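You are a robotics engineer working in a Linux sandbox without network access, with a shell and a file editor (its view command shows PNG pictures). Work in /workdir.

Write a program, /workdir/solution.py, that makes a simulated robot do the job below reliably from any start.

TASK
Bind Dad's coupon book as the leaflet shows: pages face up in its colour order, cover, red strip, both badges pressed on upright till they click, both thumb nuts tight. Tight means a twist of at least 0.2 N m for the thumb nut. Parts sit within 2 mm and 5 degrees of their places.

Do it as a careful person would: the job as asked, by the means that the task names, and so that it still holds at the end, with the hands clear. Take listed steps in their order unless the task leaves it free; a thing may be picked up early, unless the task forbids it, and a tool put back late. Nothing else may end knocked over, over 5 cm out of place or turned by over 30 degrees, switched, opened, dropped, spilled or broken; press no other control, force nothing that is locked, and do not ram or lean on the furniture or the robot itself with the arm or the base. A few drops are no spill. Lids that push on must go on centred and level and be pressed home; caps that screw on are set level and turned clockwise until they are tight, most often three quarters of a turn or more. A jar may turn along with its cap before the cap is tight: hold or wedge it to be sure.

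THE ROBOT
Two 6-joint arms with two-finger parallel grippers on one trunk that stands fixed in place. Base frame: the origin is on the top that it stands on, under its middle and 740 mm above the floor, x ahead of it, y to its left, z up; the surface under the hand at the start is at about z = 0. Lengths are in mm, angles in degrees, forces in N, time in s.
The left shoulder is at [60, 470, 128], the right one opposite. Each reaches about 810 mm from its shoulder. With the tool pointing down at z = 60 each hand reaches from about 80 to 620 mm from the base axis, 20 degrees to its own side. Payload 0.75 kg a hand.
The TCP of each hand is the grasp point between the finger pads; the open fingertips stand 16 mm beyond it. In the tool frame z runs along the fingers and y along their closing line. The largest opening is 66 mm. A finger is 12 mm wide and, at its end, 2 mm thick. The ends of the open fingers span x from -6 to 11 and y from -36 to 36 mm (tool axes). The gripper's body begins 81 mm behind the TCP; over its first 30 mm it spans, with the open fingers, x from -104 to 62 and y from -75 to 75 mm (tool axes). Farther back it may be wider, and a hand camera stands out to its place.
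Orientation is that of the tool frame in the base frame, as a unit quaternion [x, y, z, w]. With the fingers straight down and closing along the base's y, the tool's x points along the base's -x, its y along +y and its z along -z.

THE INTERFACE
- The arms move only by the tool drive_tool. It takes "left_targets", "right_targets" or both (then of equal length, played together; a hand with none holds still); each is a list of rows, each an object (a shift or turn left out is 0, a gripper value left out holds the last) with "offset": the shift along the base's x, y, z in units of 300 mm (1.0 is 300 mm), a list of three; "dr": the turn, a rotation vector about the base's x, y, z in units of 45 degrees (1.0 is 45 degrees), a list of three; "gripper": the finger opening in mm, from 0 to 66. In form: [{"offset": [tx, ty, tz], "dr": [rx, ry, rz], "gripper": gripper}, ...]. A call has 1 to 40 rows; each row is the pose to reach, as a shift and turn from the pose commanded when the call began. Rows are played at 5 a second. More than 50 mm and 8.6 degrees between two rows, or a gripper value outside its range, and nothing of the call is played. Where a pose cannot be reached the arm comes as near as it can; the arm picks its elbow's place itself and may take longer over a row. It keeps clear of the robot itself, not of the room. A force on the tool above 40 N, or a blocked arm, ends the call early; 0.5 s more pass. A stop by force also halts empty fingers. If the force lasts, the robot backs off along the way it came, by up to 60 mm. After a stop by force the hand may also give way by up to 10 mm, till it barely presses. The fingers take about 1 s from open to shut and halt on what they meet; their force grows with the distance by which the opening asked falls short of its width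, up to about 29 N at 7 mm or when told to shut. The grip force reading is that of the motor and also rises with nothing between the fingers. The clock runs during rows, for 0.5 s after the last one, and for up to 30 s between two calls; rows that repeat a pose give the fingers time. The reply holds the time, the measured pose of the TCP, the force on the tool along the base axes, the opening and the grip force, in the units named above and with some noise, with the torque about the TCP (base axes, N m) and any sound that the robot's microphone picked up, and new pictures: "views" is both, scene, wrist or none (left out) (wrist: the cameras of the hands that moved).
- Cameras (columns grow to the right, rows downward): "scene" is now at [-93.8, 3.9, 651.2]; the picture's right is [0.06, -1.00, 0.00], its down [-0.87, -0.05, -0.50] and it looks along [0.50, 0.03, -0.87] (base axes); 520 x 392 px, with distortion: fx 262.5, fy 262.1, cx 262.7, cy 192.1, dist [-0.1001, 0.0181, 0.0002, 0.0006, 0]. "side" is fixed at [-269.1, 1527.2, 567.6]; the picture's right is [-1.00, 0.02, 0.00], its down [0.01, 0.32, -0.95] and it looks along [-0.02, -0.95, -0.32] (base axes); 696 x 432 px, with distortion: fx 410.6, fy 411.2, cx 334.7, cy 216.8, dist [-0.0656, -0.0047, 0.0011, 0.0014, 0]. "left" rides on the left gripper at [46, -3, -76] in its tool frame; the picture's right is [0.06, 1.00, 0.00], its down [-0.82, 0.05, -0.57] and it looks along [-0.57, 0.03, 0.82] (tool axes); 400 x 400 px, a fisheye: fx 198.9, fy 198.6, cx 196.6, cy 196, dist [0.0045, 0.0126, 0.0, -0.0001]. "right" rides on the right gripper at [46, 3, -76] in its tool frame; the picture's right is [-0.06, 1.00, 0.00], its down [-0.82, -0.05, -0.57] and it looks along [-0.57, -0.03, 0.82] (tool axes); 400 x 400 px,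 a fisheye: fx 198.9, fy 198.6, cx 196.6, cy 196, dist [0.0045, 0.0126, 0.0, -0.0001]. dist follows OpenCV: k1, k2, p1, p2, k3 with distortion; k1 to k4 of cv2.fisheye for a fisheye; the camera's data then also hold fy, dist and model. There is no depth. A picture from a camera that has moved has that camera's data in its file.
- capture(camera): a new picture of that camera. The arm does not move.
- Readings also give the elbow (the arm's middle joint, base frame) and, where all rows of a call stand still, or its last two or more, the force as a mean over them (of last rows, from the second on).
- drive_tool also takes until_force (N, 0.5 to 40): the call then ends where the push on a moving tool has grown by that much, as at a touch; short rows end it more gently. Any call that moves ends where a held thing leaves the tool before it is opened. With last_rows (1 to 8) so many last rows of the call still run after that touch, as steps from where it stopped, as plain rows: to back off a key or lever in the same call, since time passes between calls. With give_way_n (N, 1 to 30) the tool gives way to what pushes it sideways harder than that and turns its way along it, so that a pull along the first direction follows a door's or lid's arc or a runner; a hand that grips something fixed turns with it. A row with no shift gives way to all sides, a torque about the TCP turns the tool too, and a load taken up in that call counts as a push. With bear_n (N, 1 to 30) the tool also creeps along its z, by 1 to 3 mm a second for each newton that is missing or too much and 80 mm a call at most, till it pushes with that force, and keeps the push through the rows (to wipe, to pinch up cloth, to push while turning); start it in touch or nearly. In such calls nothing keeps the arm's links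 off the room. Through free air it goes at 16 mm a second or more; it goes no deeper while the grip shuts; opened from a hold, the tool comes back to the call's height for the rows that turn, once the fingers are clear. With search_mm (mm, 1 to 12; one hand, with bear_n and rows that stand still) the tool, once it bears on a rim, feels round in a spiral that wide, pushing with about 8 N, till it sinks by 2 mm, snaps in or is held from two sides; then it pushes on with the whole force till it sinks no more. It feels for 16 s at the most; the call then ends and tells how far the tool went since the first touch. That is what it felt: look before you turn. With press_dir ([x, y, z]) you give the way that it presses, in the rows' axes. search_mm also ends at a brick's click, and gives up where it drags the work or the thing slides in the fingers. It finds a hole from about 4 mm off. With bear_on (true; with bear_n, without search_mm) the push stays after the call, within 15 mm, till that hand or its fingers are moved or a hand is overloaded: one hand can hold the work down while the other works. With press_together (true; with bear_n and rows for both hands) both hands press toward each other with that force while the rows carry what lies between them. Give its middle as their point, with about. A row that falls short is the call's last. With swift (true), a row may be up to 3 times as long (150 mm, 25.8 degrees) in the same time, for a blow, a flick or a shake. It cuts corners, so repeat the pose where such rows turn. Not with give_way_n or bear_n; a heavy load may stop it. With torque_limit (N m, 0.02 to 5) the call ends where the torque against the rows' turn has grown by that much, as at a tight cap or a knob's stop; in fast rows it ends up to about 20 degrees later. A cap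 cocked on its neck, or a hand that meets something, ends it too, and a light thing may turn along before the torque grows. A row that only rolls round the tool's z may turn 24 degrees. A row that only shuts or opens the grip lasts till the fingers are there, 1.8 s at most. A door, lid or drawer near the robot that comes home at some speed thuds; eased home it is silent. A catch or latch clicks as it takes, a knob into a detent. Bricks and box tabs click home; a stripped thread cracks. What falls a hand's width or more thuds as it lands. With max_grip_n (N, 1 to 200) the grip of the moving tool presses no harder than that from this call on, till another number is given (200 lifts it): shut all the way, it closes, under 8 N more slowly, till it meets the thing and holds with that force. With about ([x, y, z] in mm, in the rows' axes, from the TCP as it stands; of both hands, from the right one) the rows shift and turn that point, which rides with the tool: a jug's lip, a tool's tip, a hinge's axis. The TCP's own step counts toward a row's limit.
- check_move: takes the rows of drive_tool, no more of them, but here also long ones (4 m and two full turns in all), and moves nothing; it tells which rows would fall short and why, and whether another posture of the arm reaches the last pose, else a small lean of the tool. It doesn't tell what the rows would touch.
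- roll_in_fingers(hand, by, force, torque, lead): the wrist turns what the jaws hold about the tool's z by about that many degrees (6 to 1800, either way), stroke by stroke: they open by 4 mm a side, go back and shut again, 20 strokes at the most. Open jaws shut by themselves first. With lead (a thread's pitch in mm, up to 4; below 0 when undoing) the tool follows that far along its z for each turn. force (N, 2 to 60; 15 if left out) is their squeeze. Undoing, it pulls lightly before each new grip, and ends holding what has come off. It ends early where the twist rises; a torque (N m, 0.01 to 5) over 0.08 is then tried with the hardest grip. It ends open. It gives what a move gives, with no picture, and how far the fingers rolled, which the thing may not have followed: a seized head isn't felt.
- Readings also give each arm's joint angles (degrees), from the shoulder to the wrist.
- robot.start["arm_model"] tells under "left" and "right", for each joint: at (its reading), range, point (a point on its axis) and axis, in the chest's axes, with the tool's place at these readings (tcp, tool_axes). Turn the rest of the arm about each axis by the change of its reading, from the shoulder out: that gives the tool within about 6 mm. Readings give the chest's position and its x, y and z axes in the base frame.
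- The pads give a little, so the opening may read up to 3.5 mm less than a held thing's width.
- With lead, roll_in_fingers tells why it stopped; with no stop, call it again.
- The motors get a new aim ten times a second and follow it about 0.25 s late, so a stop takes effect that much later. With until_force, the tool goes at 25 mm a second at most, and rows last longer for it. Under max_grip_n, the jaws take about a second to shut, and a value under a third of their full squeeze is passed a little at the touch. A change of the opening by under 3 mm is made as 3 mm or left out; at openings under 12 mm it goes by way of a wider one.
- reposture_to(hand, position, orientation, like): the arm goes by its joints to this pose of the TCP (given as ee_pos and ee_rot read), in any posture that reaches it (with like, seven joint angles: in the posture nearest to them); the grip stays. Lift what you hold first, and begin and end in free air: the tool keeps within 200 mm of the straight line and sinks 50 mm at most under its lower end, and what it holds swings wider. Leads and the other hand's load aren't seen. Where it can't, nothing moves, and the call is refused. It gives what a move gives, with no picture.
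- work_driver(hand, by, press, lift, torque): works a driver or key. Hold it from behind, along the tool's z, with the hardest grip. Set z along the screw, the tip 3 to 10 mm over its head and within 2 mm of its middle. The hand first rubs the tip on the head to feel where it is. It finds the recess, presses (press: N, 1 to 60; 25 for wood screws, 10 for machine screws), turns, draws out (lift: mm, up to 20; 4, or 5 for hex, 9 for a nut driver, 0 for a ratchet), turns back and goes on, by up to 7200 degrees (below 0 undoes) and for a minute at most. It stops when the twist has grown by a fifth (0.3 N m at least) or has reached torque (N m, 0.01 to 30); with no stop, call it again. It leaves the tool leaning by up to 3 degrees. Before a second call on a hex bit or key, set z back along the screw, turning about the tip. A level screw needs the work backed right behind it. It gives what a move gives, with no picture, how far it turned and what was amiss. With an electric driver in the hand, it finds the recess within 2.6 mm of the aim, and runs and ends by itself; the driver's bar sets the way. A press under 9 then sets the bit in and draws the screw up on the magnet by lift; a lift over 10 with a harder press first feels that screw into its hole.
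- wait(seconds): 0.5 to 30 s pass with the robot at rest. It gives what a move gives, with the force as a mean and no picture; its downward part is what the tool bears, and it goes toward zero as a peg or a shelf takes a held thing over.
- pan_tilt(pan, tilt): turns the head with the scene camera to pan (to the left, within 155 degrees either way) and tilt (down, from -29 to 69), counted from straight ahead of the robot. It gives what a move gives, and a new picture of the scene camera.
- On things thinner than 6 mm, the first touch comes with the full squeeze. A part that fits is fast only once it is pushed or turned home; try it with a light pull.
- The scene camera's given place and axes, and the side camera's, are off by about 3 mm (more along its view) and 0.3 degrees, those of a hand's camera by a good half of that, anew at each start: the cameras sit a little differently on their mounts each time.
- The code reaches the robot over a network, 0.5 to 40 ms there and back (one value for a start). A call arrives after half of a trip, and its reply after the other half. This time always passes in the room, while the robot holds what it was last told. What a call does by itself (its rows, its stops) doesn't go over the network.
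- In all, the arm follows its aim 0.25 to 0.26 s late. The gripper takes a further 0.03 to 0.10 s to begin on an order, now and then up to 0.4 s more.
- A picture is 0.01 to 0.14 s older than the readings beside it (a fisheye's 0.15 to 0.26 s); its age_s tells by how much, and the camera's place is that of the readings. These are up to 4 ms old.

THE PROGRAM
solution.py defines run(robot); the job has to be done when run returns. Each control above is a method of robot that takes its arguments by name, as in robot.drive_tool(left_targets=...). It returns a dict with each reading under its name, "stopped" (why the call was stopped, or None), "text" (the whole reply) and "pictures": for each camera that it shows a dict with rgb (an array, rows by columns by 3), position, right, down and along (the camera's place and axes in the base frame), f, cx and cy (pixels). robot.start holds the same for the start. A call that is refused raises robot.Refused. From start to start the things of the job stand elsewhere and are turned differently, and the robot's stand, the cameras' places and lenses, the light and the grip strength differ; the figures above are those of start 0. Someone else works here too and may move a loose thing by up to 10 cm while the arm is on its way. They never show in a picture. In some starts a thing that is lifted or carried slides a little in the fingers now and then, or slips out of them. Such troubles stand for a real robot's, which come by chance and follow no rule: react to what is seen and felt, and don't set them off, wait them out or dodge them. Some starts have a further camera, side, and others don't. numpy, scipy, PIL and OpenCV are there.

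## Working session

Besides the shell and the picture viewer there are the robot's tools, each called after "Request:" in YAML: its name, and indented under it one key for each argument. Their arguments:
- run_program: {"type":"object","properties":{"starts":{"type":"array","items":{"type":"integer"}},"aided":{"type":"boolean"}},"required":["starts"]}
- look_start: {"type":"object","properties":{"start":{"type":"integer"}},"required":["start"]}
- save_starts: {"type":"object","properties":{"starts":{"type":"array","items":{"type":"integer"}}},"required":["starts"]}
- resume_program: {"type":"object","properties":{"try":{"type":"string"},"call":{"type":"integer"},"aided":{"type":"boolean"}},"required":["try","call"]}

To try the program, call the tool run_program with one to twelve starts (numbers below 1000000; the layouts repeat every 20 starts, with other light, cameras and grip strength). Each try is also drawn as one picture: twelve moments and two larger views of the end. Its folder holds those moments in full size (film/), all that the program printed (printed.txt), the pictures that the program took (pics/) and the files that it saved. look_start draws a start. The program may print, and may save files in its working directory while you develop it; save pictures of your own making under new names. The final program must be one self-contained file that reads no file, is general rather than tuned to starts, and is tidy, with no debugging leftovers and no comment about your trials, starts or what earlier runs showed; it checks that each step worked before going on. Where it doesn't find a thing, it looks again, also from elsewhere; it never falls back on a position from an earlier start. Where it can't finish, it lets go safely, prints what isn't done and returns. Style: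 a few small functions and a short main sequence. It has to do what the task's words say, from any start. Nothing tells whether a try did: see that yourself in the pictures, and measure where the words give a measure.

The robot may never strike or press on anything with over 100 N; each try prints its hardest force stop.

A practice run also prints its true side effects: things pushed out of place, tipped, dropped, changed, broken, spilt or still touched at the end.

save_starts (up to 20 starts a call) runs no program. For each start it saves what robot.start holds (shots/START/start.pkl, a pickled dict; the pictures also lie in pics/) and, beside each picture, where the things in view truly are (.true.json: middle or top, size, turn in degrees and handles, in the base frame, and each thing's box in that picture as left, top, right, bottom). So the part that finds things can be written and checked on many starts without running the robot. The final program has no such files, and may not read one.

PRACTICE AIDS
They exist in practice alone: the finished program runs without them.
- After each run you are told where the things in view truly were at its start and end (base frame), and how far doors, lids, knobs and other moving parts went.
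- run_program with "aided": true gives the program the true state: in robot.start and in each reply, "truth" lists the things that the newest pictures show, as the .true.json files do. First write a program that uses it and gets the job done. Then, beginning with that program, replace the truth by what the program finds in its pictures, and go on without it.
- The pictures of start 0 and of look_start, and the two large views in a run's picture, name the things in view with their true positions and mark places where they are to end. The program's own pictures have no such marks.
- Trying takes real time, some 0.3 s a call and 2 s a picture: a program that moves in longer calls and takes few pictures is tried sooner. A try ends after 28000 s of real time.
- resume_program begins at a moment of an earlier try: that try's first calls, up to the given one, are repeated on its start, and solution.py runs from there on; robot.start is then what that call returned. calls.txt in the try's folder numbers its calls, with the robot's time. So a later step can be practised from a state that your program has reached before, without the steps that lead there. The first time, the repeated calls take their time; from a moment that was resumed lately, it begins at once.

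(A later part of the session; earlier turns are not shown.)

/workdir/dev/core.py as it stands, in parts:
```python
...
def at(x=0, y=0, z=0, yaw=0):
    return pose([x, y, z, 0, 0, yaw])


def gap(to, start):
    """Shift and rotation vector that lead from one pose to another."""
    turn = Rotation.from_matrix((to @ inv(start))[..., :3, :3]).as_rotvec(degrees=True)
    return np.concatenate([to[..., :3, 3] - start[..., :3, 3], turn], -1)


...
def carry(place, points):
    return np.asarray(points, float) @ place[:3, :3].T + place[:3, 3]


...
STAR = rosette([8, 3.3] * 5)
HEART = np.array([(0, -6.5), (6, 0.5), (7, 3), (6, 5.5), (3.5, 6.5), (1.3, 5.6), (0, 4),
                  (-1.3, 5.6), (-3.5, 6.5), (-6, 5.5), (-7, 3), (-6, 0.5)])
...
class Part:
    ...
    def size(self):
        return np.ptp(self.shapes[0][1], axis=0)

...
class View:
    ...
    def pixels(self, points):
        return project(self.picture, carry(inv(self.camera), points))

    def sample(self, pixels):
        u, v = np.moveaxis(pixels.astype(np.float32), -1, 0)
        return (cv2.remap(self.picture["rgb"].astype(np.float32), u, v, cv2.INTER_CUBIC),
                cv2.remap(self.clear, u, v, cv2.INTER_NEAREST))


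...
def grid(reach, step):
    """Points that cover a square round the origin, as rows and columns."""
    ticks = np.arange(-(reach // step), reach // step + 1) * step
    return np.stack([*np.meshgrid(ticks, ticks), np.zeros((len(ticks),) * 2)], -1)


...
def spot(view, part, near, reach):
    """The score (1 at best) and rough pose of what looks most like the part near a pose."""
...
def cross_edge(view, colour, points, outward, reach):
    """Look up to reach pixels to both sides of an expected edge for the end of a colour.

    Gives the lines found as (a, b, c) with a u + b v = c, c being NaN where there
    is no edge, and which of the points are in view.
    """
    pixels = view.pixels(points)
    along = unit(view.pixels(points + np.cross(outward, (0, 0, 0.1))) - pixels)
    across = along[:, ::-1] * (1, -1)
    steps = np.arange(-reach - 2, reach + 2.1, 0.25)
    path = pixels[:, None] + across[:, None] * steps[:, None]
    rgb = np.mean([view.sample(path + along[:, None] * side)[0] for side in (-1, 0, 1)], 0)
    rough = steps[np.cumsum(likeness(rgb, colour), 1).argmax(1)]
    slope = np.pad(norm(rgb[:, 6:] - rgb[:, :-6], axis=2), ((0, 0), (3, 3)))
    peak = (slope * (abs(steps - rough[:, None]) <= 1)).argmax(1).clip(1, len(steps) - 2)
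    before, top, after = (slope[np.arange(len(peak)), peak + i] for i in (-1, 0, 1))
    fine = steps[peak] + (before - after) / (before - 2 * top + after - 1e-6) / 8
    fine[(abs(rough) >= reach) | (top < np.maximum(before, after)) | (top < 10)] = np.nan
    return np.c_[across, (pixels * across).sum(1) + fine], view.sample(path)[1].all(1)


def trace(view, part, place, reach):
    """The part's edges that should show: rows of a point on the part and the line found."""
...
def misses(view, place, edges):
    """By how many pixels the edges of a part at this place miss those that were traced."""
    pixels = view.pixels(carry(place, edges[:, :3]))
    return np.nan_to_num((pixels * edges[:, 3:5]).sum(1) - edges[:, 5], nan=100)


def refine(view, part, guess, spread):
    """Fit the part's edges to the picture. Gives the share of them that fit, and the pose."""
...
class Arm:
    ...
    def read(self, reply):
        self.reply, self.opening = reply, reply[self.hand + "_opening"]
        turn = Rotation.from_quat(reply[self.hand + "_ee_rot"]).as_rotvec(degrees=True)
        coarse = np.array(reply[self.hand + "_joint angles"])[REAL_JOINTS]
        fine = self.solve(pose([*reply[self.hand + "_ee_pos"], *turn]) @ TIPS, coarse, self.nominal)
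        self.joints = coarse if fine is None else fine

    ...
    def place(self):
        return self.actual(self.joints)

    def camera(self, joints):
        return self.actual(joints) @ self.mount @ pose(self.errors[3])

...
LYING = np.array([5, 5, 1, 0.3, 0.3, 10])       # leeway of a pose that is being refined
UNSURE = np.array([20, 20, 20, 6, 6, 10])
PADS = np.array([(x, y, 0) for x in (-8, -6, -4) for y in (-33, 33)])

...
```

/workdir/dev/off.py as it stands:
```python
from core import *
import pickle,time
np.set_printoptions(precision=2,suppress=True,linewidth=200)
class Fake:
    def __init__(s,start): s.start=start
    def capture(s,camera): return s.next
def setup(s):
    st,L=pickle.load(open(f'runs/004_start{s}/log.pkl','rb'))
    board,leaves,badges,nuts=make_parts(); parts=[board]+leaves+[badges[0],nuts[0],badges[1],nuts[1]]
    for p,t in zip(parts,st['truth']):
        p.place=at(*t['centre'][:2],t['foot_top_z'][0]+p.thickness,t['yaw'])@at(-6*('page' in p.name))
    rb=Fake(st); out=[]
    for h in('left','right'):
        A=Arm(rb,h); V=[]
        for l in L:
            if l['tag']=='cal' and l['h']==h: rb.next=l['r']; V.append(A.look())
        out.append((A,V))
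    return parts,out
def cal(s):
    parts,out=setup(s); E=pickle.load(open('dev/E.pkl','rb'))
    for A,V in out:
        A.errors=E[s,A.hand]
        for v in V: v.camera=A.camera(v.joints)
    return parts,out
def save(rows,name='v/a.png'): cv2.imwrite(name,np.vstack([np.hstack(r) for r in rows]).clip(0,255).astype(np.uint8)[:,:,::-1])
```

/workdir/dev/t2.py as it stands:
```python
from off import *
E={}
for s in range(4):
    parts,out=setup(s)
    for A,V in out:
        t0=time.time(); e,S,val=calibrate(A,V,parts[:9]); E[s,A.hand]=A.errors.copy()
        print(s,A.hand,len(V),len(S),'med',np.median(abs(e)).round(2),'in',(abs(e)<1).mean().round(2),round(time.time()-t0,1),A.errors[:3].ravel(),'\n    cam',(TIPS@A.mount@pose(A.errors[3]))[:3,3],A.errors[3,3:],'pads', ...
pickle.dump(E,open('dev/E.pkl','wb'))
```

View /workdir/v/a.png

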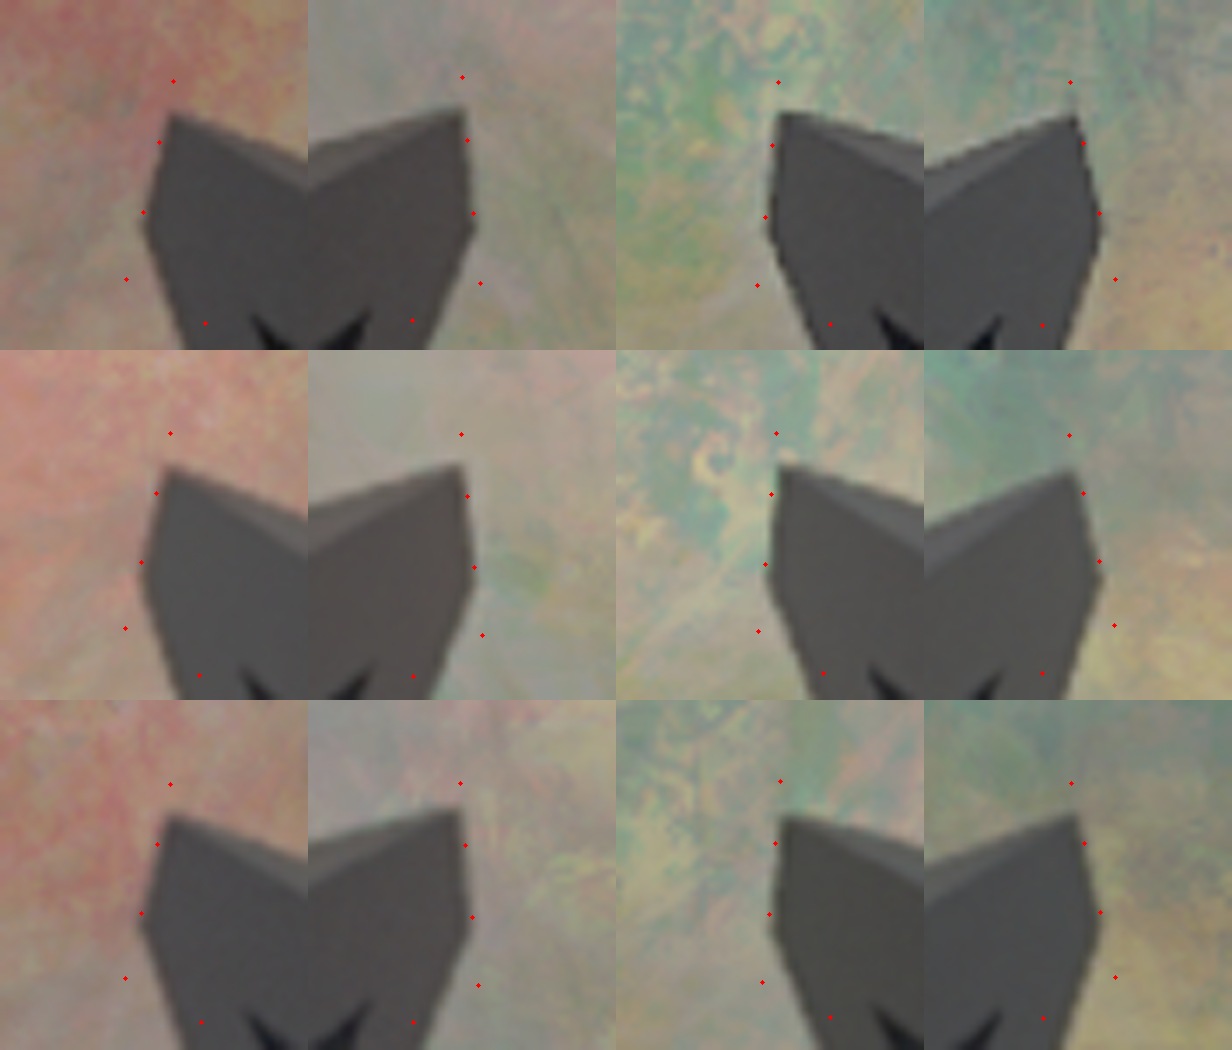

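```bash
cd /workdir; python3 - <<'EOF'
s=open('src/p2.py').read()
a=s.index("    slope = np.pad("); b=s.index("    return np.c_[across")
s=s[:a]+'''    slope = np.pad(norm(rgb[:, 6:] - rgb[:, :-6], axis=2), ((0, 0), (4, 4)))
    before, top, after = slope[:, :-2], slope[:, 1:-1], slope[:, 2:]
    peaks = top * (top >= np.maximum(before, after)) * np.exp(-(steps - rough[:, None]) ** 2 / 4)
    summits = np.where(peaks > 6, steps + (before - after) / (before - 2 * top + after - 1e-6) / 8, np.nan)
    fine = summits[np.arange(len(peaks)), peaks.argmax(1)]
'''+s[b:]
open('src/p2.py','w').write(s)
s=open('src/p4.py').read().replace("for x in (-8, -6, -4)","for x in (-6, -4, -2)")
open('src/p4.py','w').write(s)
EOF
cat src/p?.py > dev/core.py; python3 dev/t2.py | grep -v '^    xx' | sed 's/\[[^]]*\] *$//' 
```

```text
0 left 32 111 med 0.24 in 0.87 18.2 
    cam [ 45.59  -4.39 -76.06] [-0.13 -0.04 -0.05] pads [-0.1   0.09  0.08  0.03 -0.09  0.22] board z 0.10566752927352464
0 right 32 124 med 0.18 in 0.95 19.1 
    cam [ 46.65   1.28 -76.24] [-0.28  0.09  0.08] pads [ 0.03  0.05 -0.1  -0.04 -0.16  0.18] board z 0.024055218307892746
1 left 32 106 med 0.19 in 0.9 16.9 
    cam [ 47.84  -2.69 -76.52] [-0.2   0.03  0.  ] pads [-0.09 -0.01  0.06  0.   -0.3   0.12] board z 0.05080486712274335
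1 right 32 124 med 0.17 in 0.95 19.7 
    cam [ 49.61   3.52 -77.29] [-0.3   0.13  0.02] pads [ 0.09  0.37  0.11  0.29 -0.01  0.07] board z 0.10857125451939033
2 left 32 112 med 0.25 in 0.86 17.1 
    cam [ 45.99  -4.38 -77.66] [-0.22  0.05  0.  ] pads [-0.1   0.27 -0.02  0.05  0.15  0.03] board z 0.093161439979247
2 right 32 119 med 0.19 in 0.95 16.9 
    cam [ 46.31   2.56 -78.88] [-0.29 -0.04 -0.09] pads [-0.06  0.15  0.07 -0.04  0.08  0.18] board z 0.014487284756781516
3 left 32 103 med 0.25 in 0.89 18.2 
    cam [ 45.92  -3.69 -78.05] [ 0.03  0.03 -0.02] pads [ 0.13 -0.01 -0.27  0.11 -0.03  0.23] board z 0.0653610735747669
3 right 32 122 med 0.23 in 0.91 18.6 
    cam [ 46.77   3.21 -77.  ] [-0.24  0.14 -0.03] pads [-0.01  0.54  0.05  0.14 -0.01  0.33] board z 0.04843934157126442
```

```bash
cd /workdir; cat > dev/t4.py <<'EOF'
from off import *
acc={}
for s in range(4):
    parts,out=cal(s)
    for A,V in out:
        for p in parts:
            R=[]
            for v in V:
                d=p.place[:3,3]-v.camera[:3,3]
                if norm(d[:2])>-.55*d[2] or not v.sample(v.pixels(carry(p.place,grid(14,7))))[1].all(): continue
                sc,T=spot(v,p,p.place,60); sh,T=refine(v,p,T,LYING*[1,1,1+4*(p is parts[0]),1,1,1])
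                R.append([sc,sh,*gap(T,p.place)])
                if sh>.7:
                    G=grid(15,.1)[::-1] if p.small else grid(90,.2)[::-1][280:-280]
                    rgb,c=v.sample(v.pixels(carry(T,G))); acc.setdefault(p.name,[]).append((rgb,c*1e9/norm(d)**4))
            if len(R)>2:
                R=np.array(R)
                if 'star' in p.name: R[:,7]=(R[:,7]+36)%72-36
                if s<2 or p.small or p is parts[0]: print(s,A.hand,p.name,len(R),'min',R[:,:2].min(0),'mean',R.mean(0)[[0,1,4,7]],'sd',R[:,2:].std(0))
M={k:sum(a*w[...,None] for a,w in v)/(sum(w for a,w in v)[...,None]+1e-9) for k,v in acc.items()}
pickle.dump(M,open('dev/M.pkl','wb'))
for k,P in(('star badge',STAR),('heart badge',HEART)):
    M[k]=M[k].astype(np.float32); cv2.polylines(M[k],[(P*[10,-10]+149).round().astype(np.int32)],1,(0,0,255))
r=lambda k: cv2.resize(M[k],(899,M[k].shape[0]))
save([[cv2.resize(np.hstack([M['star badge'],M['heart badge'],M['second thumb nut']]),(899,299))],[r('cover')],[r('strip')[100:-100]],[r('orange page')]])
EOF
python3 dev/t4.py
```

```text
0 left back board 8 min [0.78 0.86] mean [ 0.86  0.9   0.64 -0.06] sd [0.3  0.14 0.47 0.04 0.03 0.16]
0 left red page 13 min [0.59 0.94] mean [ 0.73  0.97 -0.12 -0.08] sd [0.19 0.25 0.33 0.03 0.01 0.1 ]
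0 left orange page 10 min [0.53 0.53] mean [ 0.67  0.72 -0.53 -0.01] sd [0.39 1.08 0.49 0.01 0.03 0.76]
0 left green page 7 min [0.64 0.95] mean [ 0.7   0.98  0.14 -0.15] sd [0.16 0.31 0.32 0.07 0.02 0.08]
0 left star badge 4 min [0.17 0.  ] mean [ 0.29  0.26 -0.07  3.87] sd [12.27 25.7   0.05  0.    0.    6.83]
0 right back board 3 min [0.7  0.93] mean [0.82 0.94 0.59 0.51] sd [0.58 0.45 1.12 0.01 0.01 0.01]
0 right yellow page 5 min [0.71 0.93] mean [ 0.77  0.96 -0.11  0.02] sd [0.26 0.38 0.09 0.02 0.01 0.09]
0 right blue page 7 min [0.62 0.94] mean [ 0.75  0.96  0.04 -0.1 ] sd [0.27 0.26 0.11 0.01 0.02 0.17]
0 right cover 16 min [0.65 0.93] mean [ 0.79  0.99 -0.07 -0.01] sd [0.29 0.24 0.21 0.06 0.02 0.1 ]
0 right strip 8 min [0.49 0.43] mean [ 0.65  0.87 -0.08  2.35] sd [1.56 5.68 0.11 0.   0.01 5.98]
0 right second thumb nut 3 min [0.43 0.62] mean [  0.44   0.64  -0.1  119.78] sd [0.26 0.05 0.05 0.   0.   0.32]
1 left red page 11 min [0.58 0.92] mean [ 0.71  0.96 -0.12  0.1 ] sd [0.24 2.83 0.3  0.03 0.01 0.16]
1 left orange page 10 min [0.5  0.56] mean [ 0.7   0.76 -0.47 -0.05] sd [0.43 0.95 0.59 0.02 0.03 0.58]
1 left green page 10 min [0.53 0.78] mean [0.7  0.95 0.07 0.1 ] sd [0.67 0.16 0.26 0.07 0.02 0.44]
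1 left star badge 5 min [0.1 0. ] mean [  0.24   0.21  -0.04 -21.56] sd [12.08 25.61  0.05  0.    0.   13.43]
1 right back board 9 min [0.59 0.61] mean [ 0.78  0.88 -0.31 -0.28] sd [0.52 0.35 0.94 0.01 0.03 0.17]
1 right yellow page 5 min [0.71 0.94] mean [0.78 0.98 0.23 0.49] sd [0.11 0.15 0.22 0.03 0.02 0.1 ]
1 right blue page 8 min [0.54 0.83] mean [0.72 0.96 0.03 0.34] sd [0.23 0.41 0.17 0.03 0.03 0.09]
1 right cover 14 min [0.7  0.96] mean [ 0.78  0.99 -0.26  0.38] sd [0.23 0.18 0.31 0.04 0.03 0.1 ]
1 right strip 9 min [0.44 0.33] mean [ 0.66  0.85 -0.1   2.59] sd [2.29 4.24 0.15 0.   0.01 6.26]
1 right first thumb nut 5 min [0.03 0.03] mean [  0.23   0.43  -0.06 141.69] sd [12.82 27.25  0.03  0.    0.   19.18]
1 right second thumb nut 4 min [0.41 0.62] mean [  0.42   0.67  -0.13 119.61] sd [0.06 0.42 0.05 0.   0.   1.4 ]
2 left back board 9 min [0.68 0.65] mean [ 0.83  0.91  0.28 -0.14] sd [0.36 0.39 1.07 0.04 0.04 0.2 ]
2 left star badge 5 min [0.09 0.  ] mean [  0.27   0.23  -0.05 -12.74] sd [10.91  8.19  0.06  0.    0.   15.46]
2 right back board 10 min [0.77 0.83] mean [0.87 0.93 0.41 0.52] sd [0.44 0.49 0.84 0.03 0.04 0.24]
2 right second thumb nut 3 min [0.4  0.62] mean [  0.42   0.64  -0.12 120.1 ] sd [0.16 0.21 0.02 0.   0.   0.22]
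3 left back board 9 min [0.81 0.53] mean [0.9  0.82 0.11 0.24] sd [0.81 0.63 1.17 0.02 0.02 0.37]
3 left star badge 6 min [0.08 0.  ] mean [ 0.24  0.24 -0.11 -7.66] sd [10.43 12.97  0.12  0.    0.   18.55]
3 right back board 8 min [0.62 0.8 ] mean [ 0.83  0.91  0.11 -0.21] sd [0.35 0.55 0.3  0.02 0.04 0.24]
3 right second thumb nut 4 min [0.42 0.61] mean [  0.43   0.63  -0.09 118.03] sd [0.37 0.11 0.04 0.   0.   2.43]Traceback (most recent call last):
  File "/workdir/dev/t4.py", line 23, in <module>
    M[k]=M[k].astype(np.float32); cv2.polylines(M[k],[(P*[10,-10]+149).round().astype(np.int32)],1,(0,0,255))
         ~^^^
KeyError: 'star badge'
```

View /workdir/v/a.png

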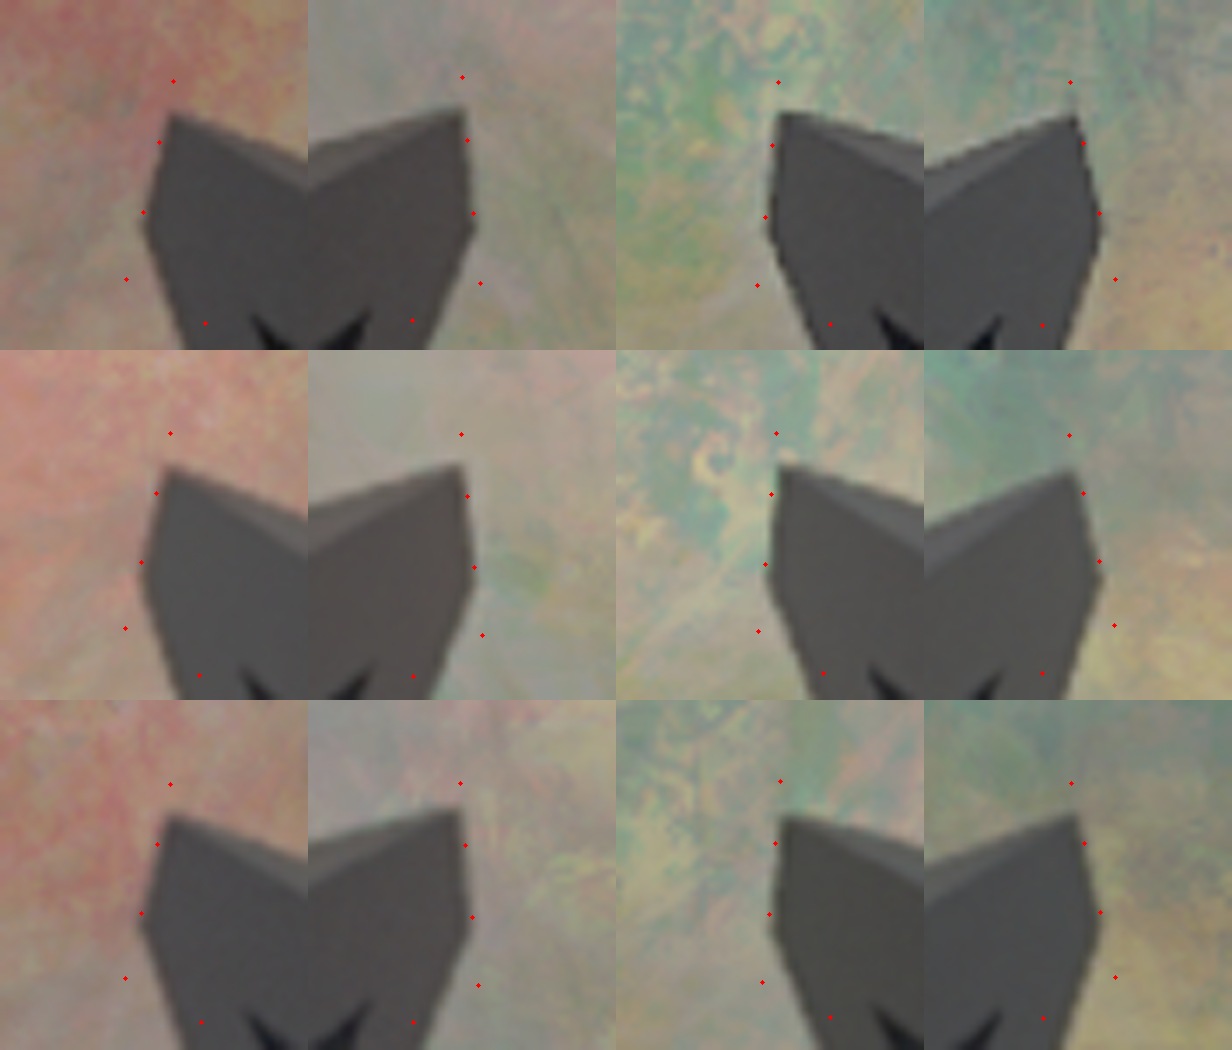

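```bash
cd /workdir; cat > dev/t5.py <<'EOF'
from off import *
def tone(rgb):
    l=np.log(np.maximum(rgb,0)+10); return np.stack([l[...,0]-l[...,1],l[...,2]-l[...,1],l.mean(-1)],-1)
rows=[]
for s in range(4):
    parts,out=cal(s); row=[]
    for p in parts[9:]:
        V=[v for A,V in out for v in V if v.sample(v.pixels(carry(p.place,grid(14,7))))[1].all()]
        V.sort(key=lambda v: norm((p.place[:3,3]-v.camera[:3,3])*[2,2,1]))
        for v in V[:3]:
            rgb,c=v.sample(v.pixels(carry(p.place,grid(20,.3)[::-1]))); row.append(rgb)
            t=tone(rgb); r=norm(grid(20,.3),axis=-1)
            print(s,p.name,'core',np.median(t[r<2],0),'ring',np.median(t[(r>7.5)&(r<10)],0),'out',np.median(t[r>18],0))
    rows.append(row)
    for A,V in out:
        o=''
        for p in parts[:9]:
            T=[tone(v.sample(v.pixels(carry(p.place@at(0,18*(p.size[1]>20)),grid(4,2))))[0]).mean((0,1)) for v in V if v.sample(v.pixels(carry(p.place,grid(30,10))))[1].all() and norm(p.place[:2,3]-v.camera[:2,3])<220]
            if len(T)>2: o+=f'{p.name[:6]} {np.median(T,0)}±{np.std(T,0).max():.2f} '
        print('   ',o)
save(rows)
EOF
python3 dev/t5.py | awk 'NR%14>12 || NR%14==0 || (NR%14)%3==1'
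```

```text
0 star badge core [0.49 0.06 4.89] ring [ 0.11 -0.51  5.11] out [ 0.08 -0.14  5.02]
0 first thumb nut core [ 0.26 -0.67  3.16] ring [ 0.17 -0.77  4.86] out [ 0.14 -0.12  4.87]
0 heart badge core [-0.02  0.07  5.48] ring [1.04 0.03 4.42] out [ 0.07 -0.14  5.08]
0 second thumb nut core [ 0.23 -0.7   3.64] ring [ 0.2  -0.86  4.33] out [ 0.06 -0.13  5.01]
    back b [-0.01  0.09  3.81]±0.06 red pa [0.94 0.03 4.3 ]±0.09 orange [ 0.48 -0.74  4.62]±0.11 green  [-0.57 -0.61  4.49]±0.08 white  [-0.02  0.07  5.12]±0.11 
    back b [-0.04  0.1   4.02]±0.04 yellow [ 0.1  -0.91  4.82]±0.07 blue p [-0.65  0.44  4.87]±0.03 cover [-0.04  0.1   3.9 ]±0.19 strip [0.86 0.05 4.5 ]±0.23 
1 star badge core [0.46 0.04 5.07] ring [ 0.11 -0.51  5.3 ] out [ 0.09 -0.15  5.18]
1 first thumb nut core [ 0.25 -0.99  4.04] ring [ 0.   -0.1   5.55] out [ 0.08 -0.15  5.11]
1 heart badge core [-0.01  0.03  5.52] ring [ 0.99 -0.    4.47] out [ 0.07 -0.15  5.15]
1 second thumb nut core [ 0.27 -0.83  3.65] ring [ 0.22 -0.9   4.41] out [ 0.06 -0.14  5.13]
    back b [0.   0.07 4.09]±0.05 red pa [0.94 0.01 4.53]±0.07 orange [ 0.48 -0.75  4.77]±0.08 green  [-0.57 -0.62  4.76]±0.07 white  [-0.02  0.05  5.2 ]±0.09 
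    back b [-0.02  0.07  4.22]±0.26 yellow [ 0.1  -0.93  4.89]±0.08 blue p [-0.65  0.4   4.95]±0.04 cover [-0.03  0.07  4.01]±0.15 strip [0.82 0.02 4.66]±0.19 
2 star badge core [0.44 0.09 4.93] ring [ 0.08 -0.47  5.18] out [ 0.06 -0.11  5.03]
2 first thumb nut core [ 0.23 -0.82  3.99] ring [ 0.24 -0.86  4.17] out [ 0.17 -0.26  4.71]
2 heart badge core [0.03 0.03 5.36] ring [ 0.98 -0.    4.29] out [ 0.06 -0.15  5.  ]
2 second thumb nut core [ 0.2  -0.62  3.73] ring [ 0.21 -0.9   4.1 ] out [ 0.05 -0.14  4.91]
    back b [-0.04  0.12  4.07]±0.21 red pa [0.91 0.05 4.44]±0.09 orange [ 0.45 -0.7   4.71]±0.07 green  [-0.61 -0.59  4.57]±0.08 white  [-0.04  0.09  5.15]±0.04 
    back b [-0.04  0.09  4.22]±0.22 yellow [ 0.1  -0.95  4.75]±0.09 blue p [-0.67  0.41  4.84]±0.03 cover [-0.04  0.08  3.81]±0.12 strip [0.84 0.04 4.49]±0.18 
3 star badge core [0.45 0.08 4.82] ring [ 0.12 -0.45  5.06] out [ 0.1  -0.15  4.87]
3 first thumb nut core [ 0.26 -0.86  4.26] ring [ 0.26 -0.88  4.37] out [ 0.21 -0.23  4.64]
3 heart badge core [0.03 0.03 5.29] ring [ 0.97 -0.04  4.26] out [ 0.12 -0.18  4.89]
3 second thumb nut core [ 0.29 -0.84  3.72] ring [ 0.26 -0.91  4.16] out [ 0.12 -0.17  4.84]
    back b [-0.02  0.11  4.16]±0.17 red pa [0.95 0.03 4.31]±0.07 orange [ 0.49 -0.74  4.55]±0.07 green  [-0.56 -0.61  4.43]±0.07 white  [0.   0.06 5.06]±0.07 
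    back b [0.   0.08 4.15]±0.16 yellow [ 0.15 -0.96  4.67]±0.09 blue p [-0.58  0.41  4.71]±0.05 cover [0.02 0.06 3.72]±0.16 strip [0.91 0.01 4.36]±0.15 
```

View /workdir/v/a.png

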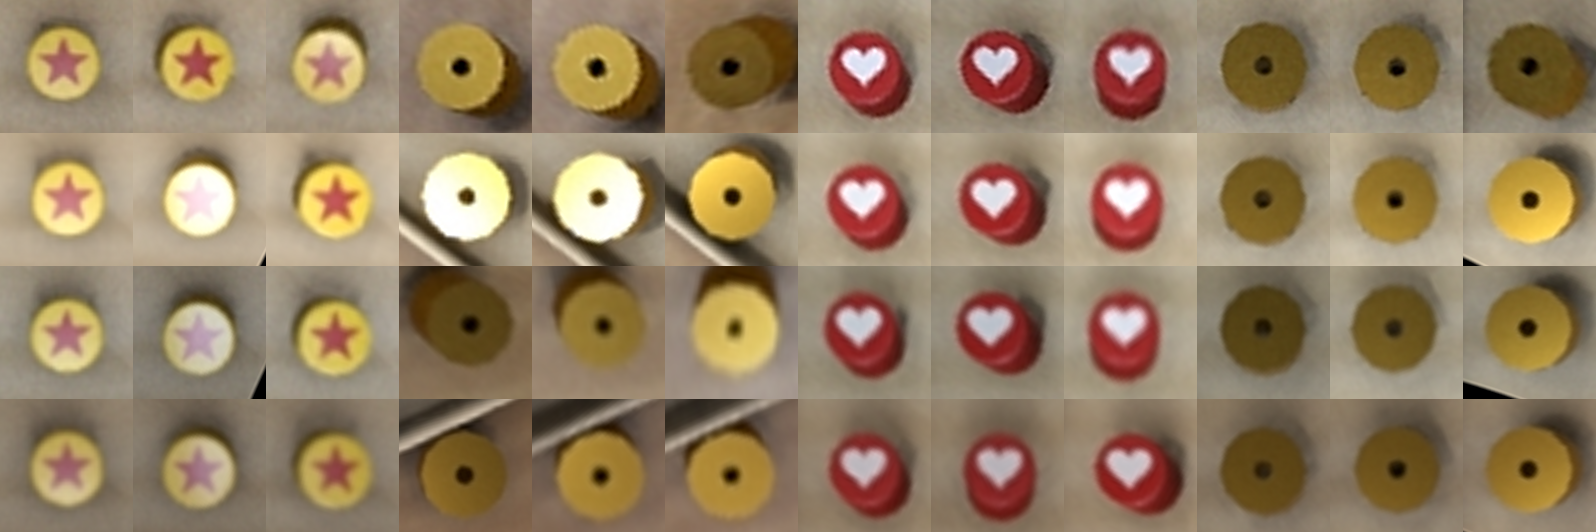

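```bash
cd /workdir; cat >> dev/off.py <<'EOF'
def draw(v,p,T,k=2,im=None):
    if im is None: im=cv2.resize(v.picture['rgb'],None,fx=k,fy=k,interpolation=cv2.INTER_CUBIC)
    e=trace(v,p,T,2); m=misses(v,T,e)
    for uv,n,d in zip(v.pixels(carry(T,e[:,:3])),e[:,3:5],m):
        q=uv if d==100 else uv-n*d
        cv2.circle(im,tuple(((q+.5)*k).astype(int)),1,(255,0,255) if d==100 else (0,255,0) if abs(d)<1 else (0,0,255),-1)
    return im
EOF
cat > dev/t6.py <<'EOF'
from off import *
parts,out=cal(0); row=[]
for (A,V),p in((out[0],parts[2]),(out[1],parts[8]),(out[0],parts[0])):
    R=[]
    for v in V:
        d=p.place[:3,3]-v.camera[:3,3]
        if norm(d[:2])>-.55*d[2] or not v.sample(v.pixels(carry(p.place,grid(14,7))))[1].all(): continue
        sc,T=spot(v,p,p.place,60); sh,T=refine(v,p,T,LYING); R.append((sh,draw(v,p,T,2.5)[:500,100:900]))
    R.sort(key=lambda r:r[0]); row.append([r[1] for r in R[:2]])
save(row[:2])
EOF
python3 dev/t6.py
```

```text
(no output)
```

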